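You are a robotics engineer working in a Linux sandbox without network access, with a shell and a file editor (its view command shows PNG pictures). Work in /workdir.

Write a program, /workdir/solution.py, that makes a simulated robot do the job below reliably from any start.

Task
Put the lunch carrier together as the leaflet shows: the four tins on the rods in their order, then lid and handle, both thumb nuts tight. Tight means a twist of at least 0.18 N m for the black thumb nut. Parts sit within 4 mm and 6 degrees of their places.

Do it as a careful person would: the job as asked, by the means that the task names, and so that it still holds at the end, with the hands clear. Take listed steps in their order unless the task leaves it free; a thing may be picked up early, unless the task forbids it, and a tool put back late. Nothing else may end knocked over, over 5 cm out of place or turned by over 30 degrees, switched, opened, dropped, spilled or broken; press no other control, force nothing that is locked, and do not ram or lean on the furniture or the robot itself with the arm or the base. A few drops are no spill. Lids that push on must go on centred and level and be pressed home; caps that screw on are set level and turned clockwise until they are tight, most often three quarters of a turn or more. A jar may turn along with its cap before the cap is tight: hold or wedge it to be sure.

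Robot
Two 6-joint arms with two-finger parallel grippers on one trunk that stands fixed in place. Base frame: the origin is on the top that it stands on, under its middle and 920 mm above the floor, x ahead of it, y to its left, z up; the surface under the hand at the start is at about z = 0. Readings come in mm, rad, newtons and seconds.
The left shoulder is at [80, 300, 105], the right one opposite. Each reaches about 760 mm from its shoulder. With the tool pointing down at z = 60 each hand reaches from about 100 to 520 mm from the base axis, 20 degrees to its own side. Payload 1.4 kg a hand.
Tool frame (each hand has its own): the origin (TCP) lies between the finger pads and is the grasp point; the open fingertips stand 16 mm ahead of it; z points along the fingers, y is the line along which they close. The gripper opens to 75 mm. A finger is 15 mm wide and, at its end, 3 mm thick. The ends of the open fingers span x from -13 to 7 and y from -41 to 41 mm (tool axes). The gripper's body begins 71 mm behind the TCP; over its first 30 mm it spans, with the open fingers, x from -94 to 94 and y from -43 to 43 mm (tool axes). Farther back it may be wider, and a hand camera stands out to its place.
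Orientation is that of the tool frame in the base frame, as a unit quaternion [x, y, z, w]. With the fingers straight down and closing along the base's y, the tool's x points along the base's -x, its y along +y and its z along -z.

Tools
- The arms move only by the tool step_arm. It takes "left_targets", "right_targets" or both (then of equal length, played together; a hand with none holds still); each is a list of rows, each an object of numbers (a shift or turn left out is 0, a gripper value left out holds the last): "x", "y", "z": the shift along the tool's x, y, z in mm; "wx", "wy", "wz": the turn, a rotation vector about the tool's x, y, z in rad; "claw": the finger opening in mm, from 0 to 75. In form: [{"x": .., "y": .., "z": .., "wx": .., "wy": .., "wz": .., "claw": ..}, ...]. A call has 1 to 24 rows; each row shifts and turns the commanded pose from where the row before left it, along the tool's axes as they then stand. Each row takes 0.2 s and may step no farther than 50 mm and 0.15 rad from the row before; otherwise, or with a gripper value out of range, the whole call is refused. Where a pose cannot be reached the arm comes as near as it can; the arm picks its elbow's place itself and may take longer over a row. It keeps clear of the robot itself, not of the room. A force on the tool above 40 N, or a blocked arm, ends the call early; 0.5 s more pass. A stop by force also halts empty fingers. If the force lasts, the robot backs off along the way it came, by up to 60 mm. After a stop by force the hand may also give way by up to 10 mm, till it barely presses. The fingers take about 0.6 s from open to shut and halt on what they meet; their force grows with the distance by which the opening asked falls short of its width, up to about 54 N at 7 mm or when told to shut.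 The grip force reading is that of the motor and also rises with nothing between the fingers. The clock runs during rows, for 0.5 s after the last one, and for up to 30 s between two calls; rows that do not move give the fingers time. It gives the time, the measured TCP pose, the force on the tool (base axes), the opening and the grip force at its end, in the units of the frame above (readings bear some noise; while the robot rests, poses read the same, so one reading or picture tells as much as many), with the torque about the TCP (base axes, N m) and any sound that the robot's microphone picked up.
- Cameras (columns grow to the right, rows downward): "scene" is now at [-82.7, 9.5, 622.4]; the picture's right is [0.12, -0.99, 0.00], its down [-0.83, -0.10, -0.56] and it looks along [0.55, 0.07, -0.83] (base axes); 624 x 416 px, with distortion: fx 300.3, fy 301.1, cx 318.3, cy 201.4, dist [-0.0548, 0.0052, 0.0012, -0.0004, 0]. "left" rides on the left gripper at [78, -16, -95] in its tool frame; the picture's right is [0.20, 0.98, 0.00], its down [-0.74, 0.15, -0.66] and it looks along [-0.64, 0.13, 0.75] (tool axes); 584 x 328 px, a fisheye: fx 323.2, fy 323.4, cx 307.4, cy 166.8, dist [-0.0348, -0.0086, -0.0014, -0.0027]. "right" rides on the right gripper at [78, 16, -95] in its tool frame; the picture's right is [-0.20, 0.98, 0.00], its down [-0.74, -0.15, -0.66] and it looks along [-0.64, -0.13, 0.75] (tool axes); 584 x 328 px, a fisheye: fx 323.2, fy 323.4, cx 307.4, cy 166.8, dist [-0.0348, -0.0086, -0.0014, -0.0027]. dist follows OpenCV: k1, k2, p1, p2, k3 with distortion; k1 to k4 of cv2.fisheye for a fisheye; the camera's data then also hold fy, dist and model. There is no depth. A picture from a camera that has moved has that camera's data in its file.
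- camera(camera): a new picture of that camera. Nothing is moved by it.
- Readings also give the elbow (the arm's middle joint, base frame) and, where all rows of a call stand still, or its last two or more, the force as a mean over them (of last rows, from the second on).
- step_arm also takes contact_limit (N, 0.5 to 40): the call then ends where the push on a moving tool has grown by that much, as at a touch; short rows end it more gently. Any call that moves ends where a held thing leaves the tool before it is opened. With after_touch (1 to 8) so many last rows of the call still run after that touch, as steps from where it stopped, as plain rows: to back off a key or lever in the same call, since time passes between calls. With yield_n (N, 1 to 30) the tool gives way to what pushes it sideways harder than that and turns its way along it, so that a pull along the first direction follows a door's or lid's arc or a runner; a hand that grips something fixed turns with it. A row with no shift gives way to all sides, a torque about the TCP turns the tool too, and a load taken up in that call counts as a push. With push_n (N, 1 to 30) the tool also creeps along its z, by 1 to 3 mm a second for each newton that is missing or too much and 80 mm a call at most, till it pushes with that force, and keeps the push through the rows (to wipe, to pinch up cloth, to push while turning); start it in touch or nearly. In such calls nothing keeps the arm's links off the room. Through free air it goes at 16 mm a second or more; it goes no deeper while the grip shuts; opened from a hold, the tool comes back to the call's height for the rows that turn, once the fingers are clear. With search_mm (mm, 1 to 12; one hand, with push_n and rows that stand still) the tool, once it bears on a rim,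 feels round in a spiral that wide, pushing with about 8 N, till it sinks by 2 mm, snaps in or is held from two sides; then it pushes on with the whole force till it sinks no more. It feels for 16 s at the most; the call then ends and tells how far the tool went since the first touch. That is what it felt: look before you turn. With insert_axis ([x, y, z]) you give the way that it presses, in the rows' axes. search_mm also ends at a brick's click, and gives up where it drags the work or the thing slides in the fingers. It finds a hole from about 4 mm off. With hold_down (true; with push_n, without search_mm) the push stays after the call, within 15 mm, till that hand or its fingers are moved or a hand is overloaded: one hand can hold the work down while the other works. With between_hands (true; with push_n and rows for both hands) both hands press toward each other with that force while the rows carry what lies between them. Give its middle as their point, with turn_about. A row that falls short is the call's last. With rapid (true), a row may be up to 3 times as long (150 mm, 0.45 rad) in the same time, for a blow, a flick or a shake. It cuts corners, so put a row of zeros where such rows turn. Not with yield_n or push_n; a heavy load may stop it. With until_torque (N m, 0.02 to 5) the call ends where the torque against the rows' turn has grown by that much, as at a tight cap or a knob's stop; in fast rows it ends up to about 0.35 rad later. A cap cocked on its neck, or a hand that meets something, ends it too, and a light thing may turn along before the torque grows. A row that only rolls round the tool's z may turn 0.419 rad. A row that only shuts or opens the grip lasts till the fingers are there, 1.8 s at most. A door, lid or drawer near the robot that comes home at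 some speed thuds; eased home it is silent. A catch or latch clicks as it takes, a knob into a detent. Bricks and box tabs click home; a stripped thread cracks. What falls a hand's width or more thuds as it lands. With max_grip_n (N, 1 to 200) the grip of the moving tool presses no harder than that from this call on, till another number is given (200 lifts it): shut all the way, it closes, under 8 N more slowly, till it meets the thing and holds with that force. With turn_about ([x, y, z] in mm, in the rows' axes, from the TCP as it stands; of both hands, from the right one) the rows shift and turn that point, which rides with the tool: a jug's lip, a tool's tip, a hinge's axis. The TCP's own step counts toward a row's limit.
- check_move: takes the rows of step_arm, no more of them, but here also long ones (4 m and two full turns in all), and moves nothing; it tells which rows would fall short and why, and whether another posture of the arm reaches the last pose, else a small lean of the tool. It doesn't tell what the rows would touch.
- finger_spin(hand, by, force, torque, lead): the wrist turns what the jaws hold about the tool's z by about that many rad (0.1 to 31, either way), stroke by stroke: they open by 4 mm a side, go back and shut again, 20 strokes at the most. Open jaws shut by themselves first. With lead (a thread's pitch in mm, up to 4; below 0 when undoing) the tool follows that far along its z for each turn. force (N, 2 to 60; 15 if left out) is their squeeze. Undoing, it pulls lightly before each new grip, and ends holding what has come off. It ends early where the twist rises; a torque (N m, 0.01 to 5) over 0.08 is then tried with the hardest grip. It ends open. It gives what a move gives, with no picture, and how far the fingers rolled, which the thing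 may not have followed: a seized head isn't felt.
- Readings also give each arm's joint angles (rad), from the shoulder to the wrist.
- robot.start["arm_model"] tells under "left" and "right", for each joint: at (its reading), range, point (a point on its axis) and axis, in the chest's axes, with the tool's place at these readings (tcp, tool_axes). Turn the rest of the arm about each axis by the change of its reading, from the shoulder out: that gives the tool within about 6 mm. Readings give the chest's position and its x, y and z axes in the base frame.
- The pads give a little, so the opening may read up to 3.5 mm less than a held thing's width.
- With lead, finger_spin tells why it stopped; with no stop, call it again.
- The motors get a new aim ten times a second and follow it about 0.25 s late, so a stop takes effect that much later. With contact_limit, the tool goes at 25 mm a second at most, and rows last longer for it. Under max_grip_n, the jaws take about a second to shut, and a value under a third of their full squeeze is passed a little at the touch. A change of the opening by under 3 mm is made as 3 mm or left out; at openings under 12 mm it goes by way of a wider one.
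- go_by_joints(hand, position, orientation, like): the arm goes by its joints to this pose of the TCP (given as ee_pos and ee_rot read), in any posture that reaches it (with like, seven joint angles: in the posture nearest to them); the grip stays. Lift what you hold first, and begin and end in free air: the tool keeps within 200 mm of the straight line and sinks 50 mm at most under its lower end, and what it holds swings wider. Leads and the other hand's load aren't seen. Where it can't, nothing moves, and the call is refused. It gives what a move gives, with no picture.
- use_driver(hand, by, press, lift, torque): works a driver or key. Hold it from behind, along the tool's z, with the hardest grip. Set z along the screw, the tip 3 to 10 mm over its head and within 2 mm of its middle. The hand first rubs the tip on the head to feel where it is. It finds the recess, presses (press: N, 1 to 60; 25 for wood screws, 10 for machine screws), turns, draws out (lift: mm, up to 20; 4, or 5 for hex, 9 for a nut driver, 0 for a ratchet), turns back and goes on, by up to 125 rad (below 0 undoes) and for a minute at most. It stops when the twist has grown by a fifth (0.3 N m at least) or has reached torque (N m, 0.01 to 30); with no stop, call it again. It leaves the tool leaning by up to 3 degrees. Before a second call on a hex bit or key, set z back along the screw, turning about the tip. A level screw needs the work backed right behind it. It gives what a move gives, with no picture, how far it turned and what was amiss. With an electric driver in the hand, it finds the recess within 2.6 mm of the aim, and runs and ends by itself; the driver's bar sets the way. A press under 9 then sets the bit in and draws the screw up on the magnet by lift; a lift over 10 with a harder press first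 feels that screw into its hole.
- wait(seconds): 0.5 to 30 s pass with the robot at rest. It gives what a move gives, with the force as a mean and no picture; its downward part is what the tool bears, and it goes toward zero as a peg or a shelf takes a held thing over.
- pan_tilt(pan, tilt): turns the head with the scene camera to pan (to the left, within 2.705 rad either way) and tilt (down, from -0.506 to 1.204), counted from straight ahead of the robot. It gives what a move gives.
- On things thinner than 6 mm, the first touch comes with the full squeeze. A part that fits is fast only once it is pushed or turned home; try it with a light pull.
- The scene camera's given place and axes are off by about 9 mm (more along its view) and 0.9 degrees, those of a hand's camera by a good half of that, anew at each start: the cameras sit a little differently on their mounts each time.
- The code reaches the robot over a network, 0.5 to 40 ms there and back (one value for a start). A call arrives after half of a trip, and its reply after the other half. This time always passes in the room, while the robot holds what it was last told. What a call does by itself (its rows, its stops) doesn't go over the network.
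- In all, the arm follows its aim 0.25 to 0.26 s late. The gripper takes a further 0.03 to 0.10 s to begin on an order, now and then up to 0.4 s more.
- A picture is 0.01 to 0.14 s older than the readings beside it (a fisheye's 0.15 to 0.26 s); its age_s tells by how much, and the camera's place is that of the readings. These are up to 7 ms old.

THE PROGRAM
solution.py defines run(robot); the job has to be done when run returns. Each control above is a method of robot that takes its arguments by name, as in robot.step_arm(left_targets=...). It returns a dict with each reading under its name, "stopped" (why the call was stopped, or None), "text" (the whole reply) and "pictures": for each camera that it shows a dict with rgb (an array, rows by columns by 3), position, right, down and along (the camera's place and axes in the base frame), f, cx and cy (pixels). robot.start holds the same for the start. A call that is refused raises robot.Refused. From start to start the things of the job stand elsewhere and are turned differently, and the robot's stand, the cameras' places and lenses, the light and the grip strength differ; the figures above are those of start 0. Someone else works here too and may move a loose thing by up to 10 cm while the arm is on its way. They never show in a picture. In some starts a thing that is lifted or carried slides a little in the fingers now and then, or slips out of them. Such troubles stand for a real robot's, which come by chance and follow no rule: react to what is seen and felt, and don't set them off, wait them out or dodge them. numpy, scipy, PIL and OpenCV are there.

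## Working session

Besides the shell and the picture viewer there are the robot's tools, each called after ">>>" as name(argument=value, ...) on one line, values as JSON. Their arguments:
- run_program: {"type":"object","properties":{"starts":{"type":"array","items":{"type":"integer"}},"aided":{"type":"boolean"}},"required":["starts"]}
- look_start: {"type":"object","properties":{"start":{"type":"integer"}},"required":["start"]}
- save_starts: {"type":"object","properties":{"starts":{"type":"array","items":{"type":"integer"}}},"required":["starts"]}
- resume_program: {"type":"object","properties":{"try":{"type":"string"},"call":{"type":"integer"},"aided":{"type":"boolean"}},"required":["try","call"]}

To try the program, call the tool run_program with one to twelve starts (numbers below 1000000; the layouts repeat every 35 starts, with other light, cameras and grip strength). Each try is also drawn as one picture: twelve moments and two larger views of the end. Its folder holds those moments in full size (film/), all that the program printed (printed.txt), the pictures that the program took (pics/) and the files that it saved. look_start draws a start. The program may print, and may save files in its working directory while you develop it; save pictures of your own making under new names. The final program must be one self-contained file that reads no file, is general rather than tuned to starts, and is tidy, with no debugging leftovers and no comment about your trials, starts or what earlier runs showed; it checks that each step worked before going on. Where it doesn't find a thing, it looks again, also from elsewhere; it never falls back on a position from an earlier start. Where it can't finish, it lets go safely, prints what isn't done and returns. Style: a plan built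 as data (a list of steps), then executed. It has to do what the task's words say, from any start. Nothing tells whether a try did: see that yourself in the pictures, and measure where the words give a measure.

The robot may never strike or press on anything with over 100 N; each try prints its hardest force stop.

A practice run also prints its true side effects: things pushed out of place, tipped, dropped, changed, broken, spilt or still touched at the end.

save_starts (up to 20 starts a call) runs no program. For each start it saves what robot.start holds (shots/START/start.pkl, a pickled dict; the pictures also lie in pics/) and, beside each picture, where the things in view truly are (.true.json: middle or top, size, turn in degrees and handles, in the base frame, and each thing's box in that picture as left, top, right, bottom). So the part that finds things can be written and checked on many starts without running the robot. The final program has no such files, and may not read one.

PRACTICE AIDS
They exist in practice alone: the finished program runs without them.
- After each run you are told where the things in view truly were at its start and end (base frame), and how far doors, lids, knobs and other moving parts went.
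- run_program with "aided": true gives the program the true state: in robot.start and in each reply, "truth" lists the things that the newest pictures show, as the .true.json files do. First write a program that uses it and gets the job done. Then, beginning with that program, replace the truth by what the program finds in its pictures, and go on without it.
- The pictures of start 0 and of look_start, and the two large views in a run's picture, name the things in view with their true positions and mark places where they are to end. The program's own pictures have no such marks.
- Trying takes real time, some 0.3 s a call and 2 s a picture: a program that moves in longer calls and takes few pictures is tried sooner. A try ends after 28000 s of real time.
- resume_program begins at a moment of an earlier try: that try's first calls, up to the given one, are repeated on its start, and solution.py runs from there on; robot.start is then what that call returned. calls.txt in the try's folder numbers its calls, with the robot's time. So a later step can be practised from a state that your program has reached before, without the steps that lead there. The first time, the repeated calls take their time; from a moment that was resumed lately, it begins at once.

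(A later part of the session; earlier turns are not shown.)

```bash
cd /workdir; cat src/60_find.py src/70_room.py
```

```text
# ---------------------------------------------------------------- finding things on the table

CELL = 2.
WORK_AREA = (0., 700., -620., 820.)
LEVEL = 1e-5


class GroundPlan:
    """Many pictures laid over each other on level planes: what lies at a plane's height stands out there."""

    def __init__(self, shots, area):
        self.shots, self.corner, self.kept = shots, np.array(area[::2]), {}
        self.size = tuple(8 * math.ceil((high - low) / CELL / 8) for low, high in (area[:2], area[2:]))
        self.fields = [self.edge_field(shot) for shot in shots]

    @staticmethod
    def edge_field(shot):
        """Per pixel: the structure tensor of its edge, and whether no hand covers it."""
        free = np.pad(np.ones(np.array(shot.rgb.shape[:2]) - 4, np.float32), 2)
        for pose, solid in shot.hands():
            points = carry(pose, solid.points)
            if dot(points - shot.pose[:3, 3], shot.pose[:3, 2]).min() > 10:
                cv2.fillConvexPoly(free, cv2.convexHull(shot.project(points).round().astype(np.int32)), 0)
        return np.dstack([shot.edge_tensors(), free])

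    def place(self, cell):
        return self.corner + CELL * np.asarray(cell)

    def pixel_maps(self, shot, height):
        """Where each cell shows in the shot, and how that changes along x and y."""
        x, y = np.meshgrid(*[low + CELL * (np.arange(0, n, 8) + 3.5) for low, n in zip(self.corner, self.size)],
                           indexing="ij")
        pixels = shot.project(np.dstack([x, y, np.full_like(x, height)])).astype(np.float32)
        return [cv2.resize(grid, self.size[::-1]) for grid in (pixels, *np.gradient(pixels, axis=(0, 1)))]

    def edges(self, height):
        """Per cell the mean edge as a complex number: its strength, and twice the angle of its normal."""
        if height not in self.kept:
            total, seen = np.zeros(self.size, np.complex64), np.ones(self.size, np.float32)
            for shot, edge_field in zip(self.shots, self.fields):
                pixels, by_x, by_y = self.pixel_maps(shot, height)
                values = sampled(edge_field, pixels)
                at = values[..., 3] > 0.9
                (xx, xy, yy, _), (u, v) = values[at].T, (by_x[at] + 1j * by_y[at]).T
                doubled = xx * u * u + 2 * xy * u * v + yy * v * v
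                size = xx * abs(u) ** 2 + 2 * xy * (u * v.conj()).real + yy * abs(v) ** 2
                weight = np.minimum(np.abs((u * v.conj()).imag) / (8 * CELL) ** 2, 1)
                total[at] += weight * doubled * (xx + yy) / (size + 1e-6)
                seen[at] += weight
            self.kept[height] = scipy.fft.fft2(total / seen)
        return self.kept[height]

    def brightness(self, height):
        layers = []
        for shot, edge_field in zip(self.shots, self.fields):
            grey, pixels = shot.rgb.mean(2, dtype=np.float32), self.pixel_maps(shot, height)[0]
            layers.append([sampled(image, pixels) for image in (np.log((grey + 10) / (np.median(grey) + 10))
                                                                * edge_field[..., 3], edge_field[..., 3].copy())])
        total, seen = np.sum(layers, 0)
        return total / (seen + 0.5)

    def match(self, edges, foot, yaws):
        """Per cell: how well the level ones of these edges match at the best of the yaws, and that yaw."""
        edges = edges[np.abs(edges[:, 5]) < 0.1]
        heights = 2 * np.round((foot + edges[:, 2]) / 2)
        best, best_yaw = np.full(self.size, -1.), np.zeros(self.size)
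        for yaw in yaws:
            tangents = (edges[:, 3] + 1j * edges[:, 4]) * np.exp(1j * yaw)
            points = ((edges[:, 0] + 1j * edges[:, 1]) * np.exp(1j * yaw) + 1j * tangents * edges[:, 6]) / CELL
            spectrum = 0
            for height in set(heights):
                template, at = np.zeros(self.size, np.complex64), heights == height
                np.add.at(template, (points[at].real.round().astype(int), points[at].imag.round().astype(int)),
                          -tangents[at] ** 2)
                spectrum = spectrum + self.edges(height) * scipy.fft.fft2(template).conj()
            score = scipy.fft.ifft2(spectrum).real / len(edges)
            best_yaw[score > best], best = yaw, np.maximum(best, score)
        return best, best_yaw

    def peaks(self, score, count, apart, taken=()):
        """The cells of the highest scores, some way apart, and outside the things that are taken."""
        places, score, cells = self.place(np.dstack(np.indices(self.size))), score.copy(), []
        for thing in taken:
            score[norm(places - thing.pose[:2, 3]) < (22 if thing.shape is HANDLE else 0.6 * thing.shape.radius + 10)] = -np.inf
        for _ in range(count):
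            cells.append(np.unravel_index(score.argmax(), self.size))
            score[norm(places - self.place(cells[-1])) < apart] = -np.inf
        return cells

    def guesses(self, shape, foot, count, taken=()):
        """Likely poses of a shape whose foot is at that height."""
        if shape is NUT:
            light = self.brightness(foot + 14)
            score = np.minimum(cv2.erode(cv2.GaussianBlur(cv2.dilate(light, np.ones((13, 13))), (0, 0), 2), None), 0.3)
            score, yaw = score - cv2.dilate(light, np.ones((7, 7))), np.zeros(self.size)
            score = score * np.maximum(self.match(shape.body, foot, [0])[0], 0)
        else:
            score, yaw = self.match(shape.edges, foot, np.arange(0, math.pi, 5 / shape.radius))
        return [standing(*self.place(cell), foot, yaw[cell]) for cell in self.peaks(score, count, 25, taken)]


def standing_spread(across, up=0.3):
    return np.array([LEVEL, LEVEL, across / 80, across, across, up])


def best_shots(shots, thing, things, count):
    worth = [len(seen_edges(shot, thing, things)[0]) / norm(shot.pose[:3, 3] - thing.pose[:3, 3]) for shot in shots]
    return [copy.copy(shots[i]) for i in np.argsort(worth)[::-1][:count] if worth[i] > 0]


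def wall_colour(shots, tin, things):
    """The colour of a tin's outside, as the logarithms of red, green and blue over the pictures' own means."""
    wall, colours = Shape(ring(61, 28), NO_EDGES, TIN.solids), []
    for shot in shots:
        pixels = seen_edges(shot, Thing("", wall, tin.pose), things)[2]
        if len(pixels):
            colours.append(np.log((sampled(shot.rgb, pixels[None])[0] + 8.) / (shot.rgb.mean((0, 1)) + 8)))
    return np.median(np.vstack(colours), 0) if colours else np.zeros(3)


def colour_name(colour):
    return ("red", "green", "blue")[colour.argmax()] if np.ptp(colour) > 0.17 else "white"


def recognised(thing):
    body, ends = thing.support
    return body > 0.7 if thing.shape is TRAY else body > 0.45 and ends > 0.3 and body + ends > 0.9


def identify(plan, thing, feet, known):
    """Put the thing where the pictures show its shape best, away from the known things; False if nowhere."""
    taken = [other for other in known if (other.shape is TRAY) == (thing.shape is TRAY)]
    rivals = []
    for foot in feet:
        for pose in plan.guesses(thing.shape, foot, 12 if thing.shape is NUT else 6, taken):
            rival = Thing(thing.name, thing.shape, pose)
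            shots = best_shots(plan.shots, rival, known + [rival], 8)
            if shots:
                fit(shots, {rival: standing_spread(3)}, known + [rival], (6, 3))
            if recognised(rival) and (thing.shape is not TIN
                                      or thing.name.startswith(colour_name(wall_colour(shots, rival, known + [rival])))):
                rivals.append(rival)
    if rivals:
        thing.pose = max(rivals, key=lambda rival: sum(rival.support)).pose
    return bool(rivals)


def tin_rims(shots):
    """Four round stand-ins for the tins, found while the cameras' heights are still unsure."""
    plan, rim = GroundPlan(shots, WORK_AREA), TIN.body[TIN.body[:, 2] > 50]
    score = np.max([plan.match(rim, foot, [0])[0] for foot in range(-12, 21, 4)], 0)
    shape = Shape(TIN.body, NO_EDGES, TIN.solids[:1])
    return [Thing("tin", shape, standing(*plan.place(cell), TRAY_FLOOR, 0)) for cell in plan.peaks(score, 4, 100)
            if score[cell] > 0.45 * score.max()]


# ---------------------------------------------------------------- room to move

def row_of_balls(start, end, radius):
    count = 1 + math.ceil(norm(np.subtract(end, start)) / (1.3 * radius))
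    return np.c_[np.linspace(start, end, count), np.full(count, radius)]


# Balls (x, y, z, radius) that fill a finger and the rest of the hand (tool axes), and the links (their own axes).
FINGER_BALLS = np.vstack([row_of_balls((back, y, z), (front, y, z), radius) for z, back, front, y, radius in (
    (13.5, -5, 4, 1.5, 2.7), (7, -10, 4, 2, 3.2), (-1, -17, 3.5, 2.5, 3.8), (-10, -24, 3, 3.5, 4.8),
    (-20, -31, 2, 5.5, 6.8), (-31, -42, 0, 8, 9), (-45, -61, -3, 11, 12))])
HAND_BALLS = np.vstack([row_of_balls((-78, y, -70), (-8, y, -70), 20) for y in (-28, 0, 28)]
                       + [row_of_balls((-44, 0, -110), (-44, 0, -180), 34), row_of_balls((20, 0, -100), (55, 0, -100), 20),
                          row_of_balls((84, -15, -102), (84, 15, -102), 22)])
LINK_BALLS = {1: row_of_balls((0, 0, 0), (0, 0, UPPER_ARM), 55), 2: row_of_balls((40, 0, 50), FOREARM, 48),
              4: row_of_balls((-40, 0, 0), (-70, 0, 0), 38)}
FIXTURES = [Thing(name, Shape(NO_EDGES, NO_EDGES, solids), place) for name, solids, place in (
    ("trunk", [drum(60, 0, 130, 8), Solid(np.vstack([drum(32, 120, 130, 8).points, drum(40, 600, 700, -70).points]))], shift()),
    ("left base", [drum(62, 0, 150), block((-45, 45), (-105, 105), (0, 8))], shift(60, 300)),
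    ("right base", [drum(62, 0, 150), block((-45, 45), (-105, 105), (0, 8))], shift(60, -300)),
    ("back of the table", [Solid([(x, y, z) for x, z in ((550, 0), (615, 280), (900, 280), (900, 0)) for y in (-900, 250)]),
                           block((635, 900), (250, 900), (0, 280))], shift()),
    ("ends of the table", [block((0, 900), (-900, -630), (0, 150)), block((0, 900), (860, 1100), (0, 280))], shift()))]
UNSEEN = Thing("things not seen yet", Shape(NO_EDGES, NO_EDGES, [block((170, 700), (-900, 900), (0, 240))]), shift())
PLENTY = 40.
JOINT_REACH = np.array([450., 400, 300, 250, 180, 100])    # about how far the hand goes, mm per rad


def balls_of(arm, angles, opening):
    """Middles and radii of the balls that fill the arm, the hand's first."""
    fingers = FINGER_BALLS + [0, opening / 2, 0, 0]
    hand, links = np.vstack([fingers, fingers * [1, -1, 1, 1], HAND_BALLS]), arm.links(angles)
    middles = [carry(links[..., 5, :, :] @ shift(*WRIST_TO_TCP), hand[:, :3])]
    middles += [carry(links[..., link, :, :], balls[:, :3]) for link, balls in LINK_BALLS.items()]
    return np.concatenate(middles, -2), np.concatenate([hand[:, 3]] + [balls[:, 3] for balls in LINK_BALLS.values()])


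def gaps_to(things, middles, radii):
    """For each set of balls its gap to each thing, up to PLENTY."""
    gaps = np.full((len(middles), len(things)), PLENTY)
    for k, thing in enumerate(things):
        local = carry(inverse(thing.pose), middles)
        near = (local[..., 2] - radii < thing.shape.height + PLENTY) & (
            norm(local[..., :2]) - radii < thing.shape.radius + PLENTY)
        (sets, balls), local = np.nonzero(near), local[near]
        for solid in thing.shape.solids:
            np.minimum.at(gaps[:, k], sets, solid.distance(local, radii[balls] + PLENTY) - radii[balls])
    return gaps


def gap_between(middles, radii, others, other_radii):
    return (norm(middles[..., :, None, :] - others[..., None, :, :]) - radii[:, None] - other_radii).min((-1, -2))


@dataclass
class Room:
    """What one arm has to keep clear of, with this opening and this load (points in the tool's axes)."""
    arm: Arm
    opening: float
    things: list
    load: np.ndarray = field(default_factory=lambda: np.zeros((0, 3)))
    other_arm: tuple = None

    def gaps(self, angles):
        middles, radii = balls_of(self.arm, angles, self.opening)
        hand = 2 * len(FINGER_BALLS) + len(HAND_BALLS)
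        upper_arm = slice(hand, hand + len(LINK_BALLS[1]))
        coarse = slice(2 * len(FINGER_BALLS), hand)
        gaps = [gap_between(middles[:, coarse], radii[coarse], middles[:, upper_arm], radii[upper_arm])]
        middles = np.concatenate([middles, carry(self.arm.tool(angles), self.load)], 1)
        radii = np.r_[radii, np.full(len(self.load), 3.)]
        if self.other_arm:
            gaps.append(gap_between(middles[:, ::2], radii[::2] + 12, *self.other_arm))
        moving = np.delete(np.arange(len(radii)), range(hand, hand + 2))
        middles, radii = middles[:, moving], radii[moving]
        gaps.append((middles[..., 2] - radii).min(1))
        return np.minimum(np.c_[np.transpose(gaps), gaps_to(self.things + FIXTURES, middles, radii)], PLENTY)

    def cost(self, tools, least=2.):
        """For poses of the tool (..., steps, 4, 4): how cramped the worst step is; infinite if one won't do."""
        angles = self.arm.solve(tools)
        room = self.arm.room(angles).min(-1) / DEG
        cost, fine = np.full(room.shape, np.inf), room > 2.5
        if fine.any():
            gaps = self.gaps(angles[fine].reshape(-1, 6)).reshape(fine.sum(), angles.shape[-2], -1).min(1)
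            cramped = np.sum(np.maximum(25 - gaps, 0) ** 2, 1) + 4 * np.maximum(10 - room[fine], 0) ** 2
            cost[fine] = np.where(gaps.min(1) > least, cramped, np.inf)
        return cost

    def between(self, start, goal):
        """Joint angles along the way; a load keeps its tilt."""
        count = 2 + int(np.abs(goal - start) @ JOINT_REACH / 10)
        angles = np.linspace(start, goal, count)
        if len(self.load):
            tools = self.arm.tool(angles)
            ups = Rotation.from_matrix(tools[:, :3, :3]).inv().apply([0, 0, 1])
            wanted = unit(np.linspace(ups[0], ups[-1], count))
            tools[:, :3, :3] = tools[:, :3, :3] @ Rotation.from_rotvec(np.cross(wanted, ups)).as_matrix()
            angles = self.arm.solve(tools)
        return angles

    def route(self, start, goal, chance):
        """A clear way between two sets of joint angles, found by growing trees from both; and its margin."""
        ends = np.array([start, goal])
        end_places, end_gaps = self.arm.tool(ends)[:, :3, 3], self.gaps(ends)
        least_room = min(DEG, self.arm.room(ends).min() - 0.2 * DEG)

        def clear_part(first, second):
            way = self.between(first, second)
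            reached = np.argmin(np.r_[self.arm.room(way) >= least_room, False])
            for at in range(0, reached, 24):
                piece = way[at:min(at + 24, reached)]
                travelled = norm(self.arm.tool(piece)[:, None, :3, 3] - end_places)
                fine = (self.gaps(piece) >= np.minimum(margin, (end_gaps - 2 + 0.15 * travelled[..., None]).min(1))).all(1)
                if not fine.all():
                    return way[:int(0.8 * (at + fine.argmin()))], False
            return (way, True) if reached == len(way) else (way[:int(0.8 * reached)], False)

        def shortened(way):
            for share in chance.uniform(-0.2, 1.2, (25, 2)):
                first, last = np.sort(np.clip(share, 0, 1) * (len(way) - 1)).astype(int)
                short, whole = clear_part(way[first], way[last])
                if whole and len(short) < last - first:
                    way = np.vstack([way[:first], short, way[last + 1:]])
            return way

        for margin, count in ((24, 150), (17, 300), (11, 500), (6, 500)):
            way, whole = clear_part(start, goal)
            if whole:
                return way, margin
            trees = [start[None]], [goal[None]]
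            for k, target in enumerate(self.stops(start, goal, count, chance)):
                halves = {}
                for end in (k % 2, 1 - k % 2):
                    branch = min(trees[end], key=lambda grown: norm((grown[-1] - target) * JOINT_REACH))
                    way, whole = clear_part(branch[-1], target)
                    if whole or len(way) > 4:
                        branch = np.vstack([branch, way])
                        trees[end].append(branch)
                    halves[end], target = branch, branch[-1]
                if whole:
                    return shortened(np.vstack([halves[0], halves[1][::-1]])), margin
        raise NoWay("no clear way for the %s arm" % self.arm.name)

    def stops(self, start, goal, count, chance):
        """Joint angles drawn at random, mostly higher and nearer to the shoulder than the straight way."""
        share, boldness = np.clip(chance.uniform(-0.4, 1.4, (12 * count, 1)), 0, 1), chance.random((12 * count, 1))
        angles = start + share * (goal - start) + boldness * chance.normal([0, -.5, 0, 0, 0, 0], 0.5, (len(share), 6))
        if len(self.load):
            tools = turn(Z, chance.normal(0, boldness[:, 0])) @ self.arm.tool(np.where(share < 0.5, start, goal))
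            tools[:, :3, 3] = self.arm.tool(angles)[:, :3, 3]
            angles = self.arm.solve(tools)
        angles = angles[self.arm.room(angles) > 2 * DEG]
        return angles[self.arm.tool(angles)[:, 2, 3] > 60][:count]
```

```bash
cd /workdir; cat src/80_cell.py src/82_look.py
```

```text
# ---------------------------------------------------------------- moving

STICKING = np.array([.05, .12, .05, .6, .6, .62]) * DEG          # how far a moving joint trails its aim
TIN_SAG = np.array([0, .0016, .0018, .018, .019, .025]) * DEG    # how far a tin bends each joint, per mm of lever
QUICK, LADEN, GENTLE = 32., 16., 5.                              # mm a row
NARROW = 20.


class Hand(Arm):
    """An arm with its latest readings, what it was last told, and what it holds."""

    def __init__(self, name, reply):
        super().__init__(name)
        self.hear(reply)
        self.aim = self.wanted = self.now
        self.heading, self.claw = np.zeros(6), min(self.opening, 75.)
        self.held, self.grip, self.taken_from, self.last_shot = None, None, None, None

    def hear(self, reply):
        self.now, self.opening = self.reading(reply), reply[self.name + "_opening"]
        self.force, self.torque = np.array(reply[self.name + "_force"]), np.array(reply[self.name + "_torque"])

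    def pressed(self):
        """Whether something bears on the hand from below harder than the joints' friction can feign."""
        return self.force[2] > 16

    def where(self):
        return self.tool(self.true(self.now))

    def meant(self):
        return self.tool(self.true(self.wanted))

    def miss(self, goal):
        """How far from where the goal has them the held thing's holes are, or else the fingertips."""
        marks = carry(inverse(self.grip), self.held.shape.holes) if self.held else [[0, 0, 10]]
        return carry(self.where(), marks) - carry(goal, marks)

    def told(self, read):
        """The pose of the tool as the robot reckons it."""
        return self.base @ inverse(self.shoulder()) @ self.tool(read)

    def lead(self, read):
        """How far the aim has to be ahead of the joints, for their friction and for the load."""
        lead = STICKING * self.heading
        if self.held and self.held.shape is TIN:
            lead = lead + TIN_SAG * self.jacobian(read, carry(self.tool(read) @ inverse(self.grip), [[0, 0, 22]])[0])[5]
        return lead

    def learn(self, share):
        """The robot's aim drifts from call to call: put this share of the present miss down to that."""
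        self.aim = self.aim - share * (self.wanted - self.now)

    def rows_along(self, reads, pace):
        """Rows for step_arm along these read angles, with a soft start and end."""
        reads = np.vstack([self.wanted, reads])
        tools = self.tool(reads)
        turns = Rotation.from_matrix(tools[1:, :3, :3] @ tools[:-1, :3, :3].transpose(0, 2, 1)).magnitude()
        way = np.r_[0, np.cumsum(np.maximum(norm(np.diff(tools[:, :3, 3], axis=0)), 340 * turns) + 1e-9)]
        speeds = np.ones(math.ceil(way[-1] / pace + 0.9))
        speeds[[0, -1]] = 0.5
        rows = []
        for mark in way[-1] * np.cumsum(speeds) / speeds.sum():
            wanted = np.array([np.interp(mark, way, joint) for joint in reads.T])
            self.heading = np.where(np.abs(wanted - self.wanted) > 0.04 * DEG, np.sign(wanted - self.wanted), self.heading)
            aim = np.clip(wanted + self.lead(wanted), JOINT_LOW, JOINT_HIGH)
            size = step_between(self.told(self.aim), self.told(aim))
            poses = self.told(np.linspace(self.aim, aim, 2 + int(max(norm(size[:3]) / 0.14, norm(size[3:]) / 46))))
            for step in inverse(poses[:-1]) @ poses[1:]:
                rows.append(dict(zip(("wx", "wy", "wz", "x", "y", "z"), step_between(np.eye(4), step).tolist())))
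            self.aim, self.wanted = aim, wanted
        return rows


class Cell:
    """The robot, and what is known of the things before it."""

    def __init__(self, robot):
        self.robot, self.chance = robot, np.random.default_rng(0)
        self.hands = [Hand(name, robot.start) for name in ("left", "right")]
        self.things, self.frame = [UNSEEN], None
        self.seats = {}    # the parts that are on the rods: their poses in the frame's axes
        self.last_grip, self.failed_grips = None, []    # (hand, pose of the tool)

    def other(self, hand):
        return self.hands[hand is self.hands[0]]

    def named(self, name):
        return next(thing for thing in self.things if thing.name == name)

    def follow_frame(self):
        for part, seat in self.seats.items():
            part.pose = self.frame.pose @ seat

    def call(self, rows, **options):
        """One call of step_arm, with rows for one hand or both: {hand: rows}."""
        reply = self.robot.step_arm(**{hand.name + "_targets": own for hand, own in rows.items()}, **options)
        for hand in self.hands:
            hand.hear(reply)
            if hand.held:
                hand.held.pose = hand.where() @ inverse(hand.grip)
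        return reply

    def drive(self, ways, pace, still=1, **options):
        """Follow true angles, {hand: angles}; returns why the robot stopped early, if it did."""
        rows = {hand: hand.rows_along(hand.read(angles), pace) for hand, angles in ways.items()}
        count = max(map(len, rows.values())) + still
        for hand, own in rows.items():
            own[0]["claw"] = float(hand.claw)
            own += [{"x": 0.}] * (count - len(own))
        for at in range(0, count, 24):
            reply = self.call({hand: own[at:at + 24] for hand, own in rows.items()}, **options)
            stopped = reply["stopped"] or ("out of reach" if "out of reach" in reply["text"] else None)
            if stopped:
                for hand in ways:
                    hand.aim, hand.wanted, hand.heading = hand.now, hand.now, np.zeros(6)
                return stopped
        return None

    def slide(self, hand, goal, pace, **options):
        """Move the tool straight to a pose."""
        start = hand.meant()
        step = step_between(start, goal)
        count = 2 + int(norm(step * [25, 25, 25, .1, .1, .1]))
        angles = hand.solve(np.array([nudged(start, share * step) for share in np.linspace(0, 1, count)]))
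        if hand.room(angles[1:]).min() < min(0, hand.room(angles[0])) - 0.3 * DEG:
            raise Trouble("the %s arm can't reach there" % hand.name)
        return self.drive({hand: angles}, pace, **options)

    def settle(self, hand, goal, within, rounds=10):
        """Come to rest at a pose in free air; returns whether that worked."""
        for _ in range(rounds):
            if self.slide(hand, goal, GENTLE) or hand.pressed():
                return False
            if norm(hand.miss(goal) * [1, 1, 0.5]).max() < within:
                return True
            hand.learn(0.7)
            behind = hand.wanted - hand.now
            hand.heading = np.where(np.abs(behind) > 0.15 * DEG, np.sign(behind), hand.heading)
        return False

    def set_claw(self, hands, opening, **options):
        for hand in hands:
            hand.claw = opening
        self.call({hand: [{"claw": float(opening)}, {"x": 0.}] for hand in hands}, **options)

    def room(self, hand):
        load = carry(inverse(hand.grip), hand.held.shape.points) if hand.held else np.zeros((0, 3))
        other = self.other(hand)
        return Room(hand, max(hand.claw, hand.opening), [thing for thing in self.things if thing is not hand.held], load,
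                    balls_of(other, other.true(other.now), other.opening))

    def travel(self, hand, goal):
        """Bring the arm to these true angles by a clear way."""
        way, margin = self.room(hand).route(hand.true(hand.wanted), goal, self.chance)
        stopped = self.drive({hand: way}, min(LADEN if hand.held else QUICK, 1.5 * margin), still=3)
        if stopped:
            raise Trouble("the %s arm stopped on its way: %s" % (hand.name, stopped))
        hand.learn(0.4)

    def snap(self, hand):
        picture = self.robot.camera(camera=hand.name)["pictures"][hand.name]
        hand.last_shot = Shot(hand, {each: (each.now, each.opening) for each in self.hands}, picture)
        return hand.last_shot


# ---------------------------------------------------------------- looking around

# The right arm's joints, in degrees, for pictures of its half of the table from well above all that stands there.
SURVEY = np.array([
    [-21, -18, 95, 79, 42, 47], [-8, -6, 87, 55, -16, 108], [2, 3, 81, 68, 34, 107], [19, 5, 89, 22, 32, 106],
    [26, -18, 110, 25, 38, 106], [37, 7, 64, 79, 16, 41], [55, -11, 83, 77, 16, 49], [57, -9, 95, 79, -51, -108],
    [-29, -2, 84, 74, -25, -105], [-31, 7, 67, 73, 16, 49], [-31, 4, 80, 68, 41, 108], [-56, 15, 65, 68, 28, 103],
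    [-60, -1, 86, 79, 48, 100], [-57, -10, 86, 71, 25, 43]]) * DEG
PARKED = np.array([-50, -25, 88, 72, 0, 0]) * DEG
PARTS = [("blue tin", TIN), ("white tin", TIN), ("red tin", TIN), ("green tin", TIN), ("lid", LID), ("frame", FRAME),
         ("handle", HANDLE), ("first nut", NUT), ("second nut", NUT)]
# The leaflet's order from the bottom up, and how high above the frame's foot each part comes to sit.
SEAT_HEIGHTS = {"blue tin": 6., "white tin": 53., "red tin": 100., "green tin": 147., "lid": 194.5, "handle": 208.5}


def mirrored(hand, angles):
    return hand.true(angles * [hand.side, 1, 1, 1, hand.side, hand.side])


def park(cell, hand):
    if norm(hand.true(hand.wanted) - mirrored(hand, PARKED)) > 0.1:
        cell.travel(hand, mirrored(hand, PARKED))


def rise(cell):
    """Take both hands straight up out of whatever stands around them, leaning only as the wrists need."""
    for hand in cell.hands:
        x, y, z = hand.where()[:3, 3]
        outward = math.atan2(y - hand.base[1, 3], x - hand.base[0, 3])
        heights = np.linspace(z, 310, 20)[1:]
        tools = shift(x, y, heights) @ leaning(outward, np.interp(heights, [140, 180, 220, 310], [2, 9, 22, 42]) * DEG)
        stopped = cell.drive({hand: hand.solve(tools)}, LADEN)
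        if stopped:
            raise Trouble("the %s hand could not rise: %s" % (hand.name, stopped))
        hand.claw = NARROW


def survey_shots(cell, scatter):
    """Pictures of the whole table; scatter (rad) makes the views differ from earlier ones."""
    shots = []
    for hand in cell.hands:
        if hand.held:
            continue
        hand.claw = NARROW
        for angles in SURVEY:
            tries = np.array([mirrored(hand, angles + cell.chance.normal(0, scatter + 0.005 * k, 6)) for k in range(30)])
            fine = np.isfinite(cell.room(hand).cost(hand.tool(tries)[:, None], least=18))
            if fine.any():
                cell.travel(hand, tries[fine.argmax()])
                shots.append(cell.snap(hand))
        park(cell, hand)
    return shots


def survey(cell):
    """Calibrate the arms, and find the parts and the trays."""
    rise(cell)
    for attempt in range(3):
        shots = survey_shots(cell, 0.05 * attempt)
        calibration = Calibration(cell.hands, shots)
        rims = tin_rims(shots)
        calibration.anchor({rim: standing_spread(8) for rim in rims}, rims)
        plan, known, missing = GroundPlan(shots, WORK_AREA), [], []
        for name, shape in PARTS + [("tray", TRAY)] * 2:
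            thing = Thing(name, shape, np.eye(4))
            found = identify(plan, thing, [0 if shape in (FRAME, TRAY) else TRAY_FLOOR], known)
            (known if found else missing).append(thing)
        if not missing:
            calibration.anchor({thing: standing_spread(2) for thing in known}, known)
            for thing in known:
                thing.pose = levelled(thing.pose)
            cell.things = known
            cell.frame = cell.named("frame")
            return
    raise Trouble("not found: " + ", ".join(thing.name for thing in missing))


def stands_there(shots, thing, things):
    """Whether the pictures show the thing about where it is thought to be; if so its pose is put right."""
    before, shots = thing.pose, best_shots(shots, thing, things, 8)
    if shots:
        best_fit(shots, {thing: standing_spread(3, 1)}, things)
    if not (shots and recognised(thing)):
        thing.pose = before
        return False
    thing.pose = levelled(thing.pose)
    return True


def look_again(cell):
    """Look over the whole table, and search for all that is not where it was."""
    for attempt in range(3):
        shots = survey_shots(cell, 0.05 * attempt)
        top = max([cell.frame, *cell.seats], key=lambda part: (part.shape is not NUT, part.pose[2, 3]))
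        loose = [thing for thing in cell.things if thing is top or (thing is not cell.frame and thing not in cell.seats)]
        lost = [thing for thing in loose if not stands_there(shots, thing, cell.things)]
        plan, known = GroundPlan(shots, WORK_AREA), [thing for thing in loose if thing not in lost]
        for thing in list(lost):
            if identify(plan, thing, [thing.pose[2, 3]] if thing is top else [TRAY_FLOOR, 0], known):
                lost.remove(thing)
                known.append(thing)
        if top is not cell.frame:
            seen = top.pose @ inverse(cell.seats[top])
            cell.frame.pose = standing(*seen[:2, 3], cell.frame.pose[2, 3], yaw_of(cell.frame.pose)
                                       + wrapped(yaw_of(seen) - yaw_of(cell.frame.pose), math.pi))
        cell.follow_frame()
        lost = [thing.name for thing in lost if thing.shape is not TRAY and not has_slid_down(cell, shots, thing)]
        if not lost:
            return
    raise Trouble("not found: " + ", ".join(lost))


def has_slid_down(cell, shots, part):
    """Whether a part that has left the fingers over the rods has come to its seat by itself."""
    if part.name not in SEAT_HEIGHTS or list(SEAT_HEIGHTS).index(part.name) != len(cell.seats):
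        return False
    before, seat = part.pose, shift(z=SEAT_HEIGHTS[part.name])
    part.pose = cell.frame.pose @ seat
    if stands_there(shots, part, cell.things):
        cell.seats[part] = seat
    else:
        part.pose = before
    return part in cell.seats


def stations(cell, hand, targets, focus, count):
    """True angles from which the hand's camera sees much of the targets' ends around the focus, from several sides."""
    tries, draw, hand.claw = 9000, cell.chance.uniform, NARROW
    outward = math.atan2(*(focus - hand.base[:3, 3])[1::-1])
    tools = leaning(outward + draw(-1.3, 1.3, tries), draw(0.1, 1.3, tries)) @ turn(Z, draw(-2, 2, tries))
    cameras = tools @ hand.camera_on_tool()
    rays = unit(np.c_[draw(-0.5, 0.5, tries), draw(-0.3, 0.1, tries), np.ones(tries)])
    rays = (cameras[:, :3, :3] @ rays[..., None])[..., 0]
    tools[:, :3, 3] = focus - draw(150, 270, (tries, 1)) * rays - cameras[:, :3, 3]
    tools = tools[(hand.room(hand.solve(tools)) > 4 * DEG) & (rays[:, 2] < 0.1)][:1200]
    tools = tools[np.isfinite(cell.room(hand).cost(tools[:, None], least=24))][:100]
    if not len(tools):
        raise Trouble("the %s hand finds no place to look from" % hand.name)
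    shot, worth, cameras = copy.copy(hand.last_shot), np.zeros(len(tools)), tools @ hand.camera_on_tool()
    shot.postures = {each: (each.now, each.opening) for each in cell.hands}
    things = [thing for thing in cell.things if thing.shape is not TRAY and norm(thing.pose[:2, 3] - focus[:2]) < 100]
    for k, shot.pose in enumerate(cameras):
        for thing in targets:
            index, points = seen_edges(shot, thing, things)[:2]
            weight = (index >= len(thing.shape.body)) * np.exp(-(norm(points - focus) / 130) ** 4)
            weight *= 200 / norm(points - shot.pose[:3, 3])
            worth[k] += sum(math.sqrt(weight[side * thing.shape.edges[index, 0] > 0].sum()) for side in (1, -1))
    ways, chosen = unit(focus - cameras[:, :3, 3]), []
    for _ in range(count):
        chosen.append(worth.argmax())
        worth *= 1 - 0.9 * np.maximum(dot(ways, ways[chosen[-1]]), 0) ** 4
    return list(hand.solve(tools[chosen]))


def views_from(cell, hand, places):
    """A picture from each of the places, the nearest first; one that can't be reached gives way to the hand's own."""
    shots, left = [], list(range(len(places)))
    while left:
        left.sort(key=lambda k: -norm(places[k] - hand.true(hand.wanted)))
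        k = left.pop()
        try:
            if norm(places[k] - hand.true(hand.wanted)) > 0.01:
                cell.travel(hand, places[k])
        except NoWay:
            places[k] = hand.true(hand.wanted)
        shots.append(cell.snap(hand))
    return shots
```

```bash
cd /workdir; cat src/85_grips.py src/88_skills.py
```

```text
# ---------------------------------------------------------------- choosing grips and places

@dataclass
class Grips:
    """Poses of the tool in a thing's own axes, the opening to come with, and what it reads when the thing is held."""
    poses: np.ndarray
    opening: float
    width: tuple


def rim_grips():
    lug, side, ahead, tilt = combinations([0, math.pi], [1, -1], np.arange(35, 146, 10) * DEG, np.array([33, 40, 47]) * DEG)
    return turn(Z, lug - side * ahead) @ shift(59.2, 0, 39.5 + 16 * np.cos(tilt) + 6 * np.sin(tilt)) @ leaning(side * math.pi / 2, tilt)


def knob_grips(height):
    azimuth, tilt = combinations(np.arange(0, 360, 15) * DEG, np.array([28, 34, 40, 46]) * DEG)
    return shift(z=height) @ leaning(azimuth, tilt) @ shift(z=-9)


def bar_grips():
    end, around, along = combinations([0, math.pi], np.arange(-50, 51, 10) * DEG, np.arange(0, 51, 10) * DEG)
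    return turn(Z, end) @ shift(z=53.3) @ turn(X, around) @ leaning(0, along) @ shift(z=-4)


def rod_grips():
    rod, height, azimuth, tilt = combinations([0, math.pi], [70, 100], np.arange(30, 331, 15) * DEG, np.array([58, 66]) * DEG)
    return turn(Z, rod) @ shift(ROD_X, 0, height) @ leaning(azimuth, tilt) @ shift(z=-3)


GRIPS = {FRAME: Grips(rod_grips(), 44, (1.2, 9)), TIN: Grips(rim_grips(), 22, (1.2, 8)), LID: Grips(knob_grips(26.5), 40, (15, 24)),
         HANDLE: Grips(bar_grips(), 40, (14, 23)), NUT: Grips(knob_grips(13.5), 44, (21, 30))}
STAND_OFF, LIFT, FULL_GRIP = 55., 45., 200
DETOUR = 400.    # what it costs to put a thing down on the way


def grip_steps(tools, lift):
    """The tool at a grip, on its way there along the fingers, and above it."""
    return np.stack([tools @ shift(z=-back) for back in (0, STAND_OFF / 2, STAND_OFF)]
                    + [shift(z=up) @ tools for up in np.linspace(0, lift, 2 + int(lift // 35))[1:]], -3)


def grip_cost(cell, hand, thing, poses, grips, lift=LIFT):
    """[pose, grip]: how awkward it is for the hand to take or leave the thing there."""
    room = Room(hand, GRIPS[thing.shape].opening, [other for other in cell.things if other is not thing])
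    tools = poses[:, None] @ grips
    tilt, reach = np.arccos(np.clip(-tools[..., 2, 2], -1, 1)) / DEG, norm((tools - hand.base)[..., :2, 3])
    return room.cost(grip_steps(tools, lift)) + (tilt - 30) ** 2 / 4 + np.maximum(reach - 460, 0) ** 2 / 4


def clearances(cell, thing, poses):
    """For each pose the gap from the thing's outline to all else, the trays' floors left aside."""
    others = [Thing("rim", Shape(NO_EDGES, NO_EDGES, TRAY.solids[1:]), other.pose) if other.shape is TRAY else other
              for other in cell.things if other is not thing]
    outline = thing.shape.edges[::6, :3] * [1, 1, 0] + [0, 0, 3]
    return gaps_to(others + FIXTURES, carry(poses, outline), np.zeros(len(outline))).min(1)


def over_tray(cell, poses):
    return np.any([tray.shape.solids[0].distance(carry(inverse(tray.pose), poses[:, :3, 3] * [1, 1, 0]), 1) < 1
                   for tray in cell.things if tray.shape is TRAY], 0)


def free_places(cell, thing):
    """Poses in which the thing can stand for a while: on the table or on a tray's floor, clear of all else."""
    x, y, yaw = combinations(np.arange(130, 480, 25), np.arange(-200, 620, 25), np.arange(0, 180, 22.5) * DEG)
    poses = standing(x, y, 0, yaw)
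    poses[over_tray(cell, poses), 2, 3] = TRAY_FLOOR
    apart = np.min([norm(poses[:, :2, 3] - other.pose[:2, 3]) for other in cell.things
                    if other is not thing and other.shape is not TRAY], 0)
    poses = poses[(clearances(cell, thing, poses) > 14) & (apart > 70)]
    poses = poses[cell.chance.permutation(len(poses))[:120]]
    return np.concatenate([poses, poses @ turn(Z, math.pi)])


def next_move(cell, thing, goal_costs):
    """How to bring the thing nearer to its goal: (hand, grip, where to put it down or None for the goal itself).

    goal_costs holds for each hand and grip how awkward the goal is to reach so."""
    grips, moves = GRIPS[thing.shape].poses, []
    here = {hand: grip_cost(cell, hand, thing, thing.pose[None], grips)[0] for hand in cell.hands}
    for hand, tool in cell.failed_grips:
        here[hand] += 500 * np.exp(-norm((thing.pose @ grips - tool)[:, :3, 3]) / 300 - norm((thing.pose @ grips - tool)[:, :3, 2]))
    for hand in cell.hands:
        costs = here[hand] + goal_costs[hand]
        moves.append((costs.min(), hand, grips[costs.argmin()], None))
    least = min(costs.min() for costs in here.values()) + min(costs.min() for costs in goal_costs.values())
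    if min(move[0] for move in moves) > least + DETOUR:
        places = free_places(cell, thing)

        def by_way_of_places(hand, costs):
            best = np.argsort(costs)[:np.clip(np.sum(costs < costs.min() + DETOUR), 1, 14)]
            total = grip_cost(cell, hand, thing, places, grips[best]) + costs[best]
            return total.min(1), best[total.argmin(1)]

        onward = np.min([by_way_of_places(hand, goal_costs[hand])[0] for hand in cell.hands], 0)
        for hand in cell.hands:
            costs, chosen = by_way_of_places(hand, here[hand])
            best = np.argmin(costs + onward)
            moves.append((costs[best] + onward[best] + DETOUR, hand, grips[chosen[best]], places[best]))
    cost, *move = min(moves, key=lambda move: move[0])
    if not np.isfinite(cost):
        raise Trouble("no way to bring the %s to its place" % thing.name)
    return move


# ---------------------------------------------------------------- taking and leaving things

def look_closely(cell, hand, thing, shots):
    """One more picture of a standing thing; its pose is then as this hand's newest picture has it."""
    shots.append(cell.snap(hand))
    camera, before = shots[-1].pose, thing.pose
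    found = best_fit(shots, {thing: np.r_[[0.3 * DEG] * 2, 0.06, 5, 5, 1.5]}, cell.things)
    thing.pose = camera @ inverse(shots[-1].pose) @ thing.pose if found else before
    return found


def check_hold(hand):
    low, high = GRIPS[hand.held.shape].width
    if not low < hand.opening < high:
        thing, hand.held = hand.held, None
        thing.pose = standing(*thing.pose[:2, 3], hand.taken_from[2, 3], yaw_of(thing.pose))
        raise Trouble("the fingers don't hold the %s" % thing.name)


def approach(cell, hand, thing, grip):
    """Bring the open fingers around the thing, looking at it on the way."""
    hand.claw, shots = GRIPS[thing.shape].opening, []
    cell.travel(hand, hand.solve(thing.pose @ grip @ shift(z=-STAND_OFF)))
    for back, within in ((STAND_OFF / 2, 2), (0, 1.2)):
        if not look_closely(cell, hand, thing, shots):
            raise Trouble("the %s is not where it was" % thing.name)
        goal = thing.pose @ grip @ shift(z=-back)
        blocked = cell.slide(hand, goal, GENTLE, contact_limit=20) or norm(hand.miss(goal)) > 7 or hand.pressed()
        if not blocked:
            hand.learn(0.7)
            cell.settle(hand, goal, within, rounds=4)
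        if blocked or norm(hand.miss(goal)) > 4:
            raise Trouble("the hand met something on its way to the %s" % thing.name)


def take(cell, hand, thing, grip):
    park(cell, cell.other(hand))
    cell.last_grip = hand, thing.pose @ grip
    approach(cell, hand, thing, grip)
    cell.set_claw([hand], 0, max_grip_n=FULL_GRIP)
    hand.held, hand.grip, hand.taken_from = thing, inverse(thing.pose) @ hand.where(), thing.pose
    check_hold(hand)
    hand.wanted = hand.now


def pick(cell, hand, thing, grip):
    take(cell, hand, thing, grip)
    cell.slide(hand, shift(z=LIFT) @ hand.meant(), 8)
    check_hold(hand)
    hand.learn(0.7)


def ease(cell, hand):
    """Take the strain off the arm: aim for where it is."""
    hand.held, hand.wanted, hand.heading = None, hand.now, np.zeros(6)
    cell.slide(hand, hand.where(), GENTLE, still=0)


def let_go(cell, hand, check=True):
    """Open the fingers, draw back along them, and see that the thing has stayed."""
    thing, shots = hand.held, []
    ease(cell, hand)
    cell.set_claw([hand], GRIPS[thing.shape].opening)
    thing.pose, start = levelled(thing.pose), hand.meant()
    for back in (STAND_OFF / 2, STAND_OFF):
        cell.slide(hand, start @ shift(z=-back), 8, still=2)
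        hand.learn(0.7)
        stays = not check or look_closely(cell, hand, thing, shots)
    if not stays:
        raise Trouble("the %s is not where it was put" % thing.name)


def set_down(cell, hand, pose):
    """Lower the held thing from just above a pose till it stands, and leave it there."""
    thing = hand.held
    for depth in (2, 6, 10, 14):
        cell.slide(hand, shift(z=-depth) @ pose @ hand.grip, GENTLE)
        check_hold(hand)
        if hand.miss(hand.meant())[:, 2].mean() > 3.5 or hand.pressed():
            break
    if abs(thing.pose[2, 3] - pose[2, 3]) > 9:
        raise Trouble("the %s doesn't come to stand" % thing.name)
    thing.pose = standing(*thing.pose[:2, 3], pose[2, 3], yaw_of(thing.pose))
    let_go(cell, hand)


def put_aside(cell, hand, place):
    above = shift(z=LIFT) @ place @ hand.grip
    cell.travel(hand, hand.solve(above))
    check_hold(hand)
    cell.settle(hand, shift(z=10 - LIFT) @ above, 2, rounds=4)
    set_down(cell, hand, place)


def fetch(cell, thing, goal_costs):
    """Get the thing into a hand, in a grip that suits its goal; returns that hand."""
    for _ in range(4):
        hand, grip, place = next_move(cell, thing, goal_costs)
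        pick(cell, hand, thing, grip)
        if place is None:
            return hand
        put_aside(cell, hand, place)
    raise Trouble("no grip on the %s that suits its place" % thing.name)


# ---------------------------------------------------------------- the frame

AZIMUTHS = np.arange(-180, 180, 5) * DEG


def widest_window(fine):
    """The highest azimuth and the width of the longest stretch of AZIMUTHS that is fine."""
    edges = np.flatnonzero(np.diff(np.r_[0, fine, 0])).reshape(-1, 2)
    first, end = max(edges, key=lambda pair: pair[1] - pair[0], default=(0, 0))
    return AZIMUTHS[end - 1], (end - 1 - first) * 5 * DEG


def on_rod(stand, side, height, azimuth=0.):
    """The pose of a nut at this height on the left (-1) or right (1) rod, with the frame at this stand."""
    rod = -side * np.sign(stand[1, 0]) * ROD_X
    return shift(*carry(stand, [[rod, 0, height]])[0]) @ turn(Z, azimuth)


def turning_grip(azimuth, tilt):
    return shift(z=15) @ leaning(azimuth, tilt) @ shift(z=-4)


def nut_room(cell, stand):
    """With the frame at this stand, how far the nuts can be turned in one go, at their start and later; the least."""
    handle, widths = Thing("handle", HANDLE, stand @ shift(z=SEAT_HEIGHTS["handle"])), []

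    def width(hand, side, grip, heights):
        tools = shift(z=heights) @ (on_rod(stand, side, ROD_TOP, AZIMUTHS) @ grip)[:, None]
        return widest_window(np.isfinite(Room(hand, GRIPS[NUT].opening, [handle]).cost(tools, 3)))[1]

    for hand in cell.hands:
        widths.append(max(width(hand, hand.side, turning_grip(0, tilt * DEG), [-8, -3]) for tilt in (55, 65, 75)) - 15 * DEG)
        widths.append(max(width(each, hand.side, knob_grips(13.5)[3], [-8, 18]) for each in cell.hands))
    return min(*widths, 65 * DEG)


def best_stand(cell):
    """The free pose near the frame's own that leaves the most room for the nuts, and that room."""
    x, y, yaw = combinations(np.arange(300, 400, 22), np.arange(-150, 151, 15) + cell.frame.pose[1, 3], np.array([85, 100]) * DEG)
    stands = standing(x, y, 0, yaw)
    gaps = clearances(cell, cell.frame, stands) * ~over_tray(cell, stands)
    free = np.flatnonzero(gaps >= min(22, gaps.max() - 4))
    rooms = np.array([nut_room(cell, stands[k]) for k in free])
    best = np.argmax(rooms / DEG + 0.2 * gaps[free] - 0.03 * norm((stands[free] - cell.frame.pose)[:, :2, 3]))
    return stands[free[best]], rooms[best]


def dragged(pose, rod, target):
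    """The frame's poses while one rod (x in its axes) is led straight to a target, and the other trails."""
    (lead, trail), poses = carry(pose, [[rod, 0, 0], [-rod, 0, 0]])[:, :2], []
    for lead in np.linspace(lead, target, 25):
        along = unit(lead - trail)
        trail = lead - 2 * ROD_X * along
        poses.append(standing(*(lead + trail) / 2, pose[2, 3], math.atan2(*(along * rod)[::-1])))
    return np.array(poses[::4])


def set_up_frame(cell):
    """Slide the frame by its rods, one at a time, till the hands will have room to turn both nuts."""
    frame, grips = cell.frame, GRIPS[FRAME].poses
    if nut_room(cell, frame.pose) > 47 * DEG:
        return
    stand, best_room = best_stand(cell)
    for attempt in range(5):
        if nut_room(cell, frame.pose) > min(best_room - 7 * DEG, 47 * DEG) - 3 * DEG * attempt:
            break
        moves = []
        for target in (stand, stand @ turn(Z, math.pi)):
            for rod in (ROD_X, -ROD_X):
                way = dragged(frame.pose, rod, carry(target, [[rod, 0, 0]])[0, :2])
                left = norm(carry(way[-1] - target, eyelets(0))).sum()
                bumps = np.maximum(4 - clearances(cell, frame, way[1:]).min(), 0)
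                own = grips[grips[:, 0, 3] * rod > 0]
                for hand in cell.hands if norm(way[-1] - way[0]).max() > 8 else []:
                    costs = np.sqrt(grip_cost(cell, hand, frame, way, own, 1).max(0)) + 0.6 * left + 4 * bumps
                    moves.append((costs.min(), hand, own[costs.argmin()], way))
        cost, hand, grip, way = min(moves, key=lambda move: move[0], default=[np.inf] * 4)
        if not np.isfinite(cost):
            break
        take(cell, hand, frame, grip)
        stopped = cell.drive({hand: hand.solve(way @ inverse(way[0]) @ hand.meant())}, 10, still=2)
        if stopped:
            raise Trouble("the frame doesn't slide: " + stopped)
        let_go(cell, hand, check=False)
        look_again(cell)
    if nut_room(cell, frame.pose) < 12 * DEG:
        raise Trouble("the frame can't be stood so that both rods are in reach")


# ---------------------------------------------------------------- putting parts on the rods

CLEAR_ABOVE = ROD_TOP + 13


def gauge(cell, hand, places):
    """Find the held part and the rods in the same pictures, by both hands."""
    part, frame = hand.held, cell.frame
    shots = views_from(cell, cell.other(hand), places) + [cell.snap(hand)]
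    check_hold(hand)
    before = part.pose, frame.pose
    if not best_fit(shots, {part: np.r_[[3 * DEG] * 3, 4, 4, 4], frame: standing_spread(3, 1)}, cell.things):
        part.pose, frame.pose = before
        raise Trouble("the %s and the rods are not where they should be" % part.name)
    cell.follow_frame()
    hand.grip = inverse(part.pose) @ hand.where()


def slip_over_tips(cell, hand, seat, places):
    """One try at getting the holes over the rods' tips; if it fails the part is back above them."""
    part = hand.held
    depth = min(14., ROD_TOP - part.shape.holes[0, 2] - seat[2, 3] - 3)

    def at(gap):
        return cell.frame.pose @ shift(z=ROD_TOP + gap - part.shape.holes[0, 2] - seat[2, 3]) @ seat @ hand.grip

    cell.settle(hand, at(7), 1.2)
    gauge(cell, hand, places)
    cell.settle(hand, at(4), 0.9, rounds=14)
    for gap in np.linspace(-3, -depth, 3):
        if cell.slide(hand, at(gap), 3) or np.abs(hand.miss(at(gap))).max() > 4:
            break
    else:
        gauge(cell, hand, places)
        if np.abs(hand.miss(at(gap))).max() < 3.5:
            return True
    cell.slide(hand, shift(z=12 - gap) @ hand.meant(), GENTLE)
    gauge(cell, hand, places)
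    return False


def put_on_rods(cell, name):
    part, frame, height = cell.named(name), cell.frame, SEAT_HEIGHTS[name]
    if part in cell.seats:
        return
    seats, grips, rise = shift(z=height) @ turn(Z, [0, math.pi]), GRIPS[part.shape].poses, CLEAR_ABOVE - height
    costs = {hand: grip_cost(cell, hand, part, frame.pose @ seats, grips, rise).min(0) for hand in cell.hands}
    hand = fetch(cell, part, costs)
    seat = seats[grip_cost(cell, hand, part, frame.pose @ seats, hand.grip[None], rise).argmin()]
    above = frame.pose @ shift(z=rise) @ seat @ hand.grip
    cell.travel(hand, hand.solve(above))
    check_hold(hand)
    cell.settle(hand, above, 2.5, rounds=4)
    places = stations(cell, cell.other(hand), [part, frame], frame.pose[:3, 3] + [0, 0, CLEAR_ABOVE], 3)
    gauge(cell, hand, places)
    if not any(slip_over_tips(cell, hand, seat, places) for _ in range(4)):
        raise Trouble("the %s doesn't go onto the rods" % name)
    park(cell, cell.other(hand))
    way = part.pose[2, 3] - height - 8
    for up in np.linspace(way, 0, 2 + int(abs(way) // 50))[1:] if way > 0 else []:
        goal = frame.pose @ shift(z=up + 8) @ seat @ hand.grip
        stopped = cell.slide(hand, goal, GENTLE)
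        check_hold(hand)
        if stopped or hand.miss(goal)[:, 2].max() > 7:
            raise Trouble("the %s sticks on the rods" % name)
    set_down(cell, hand, frame.pose @ seat)
    cell.seats[part] = seat
```

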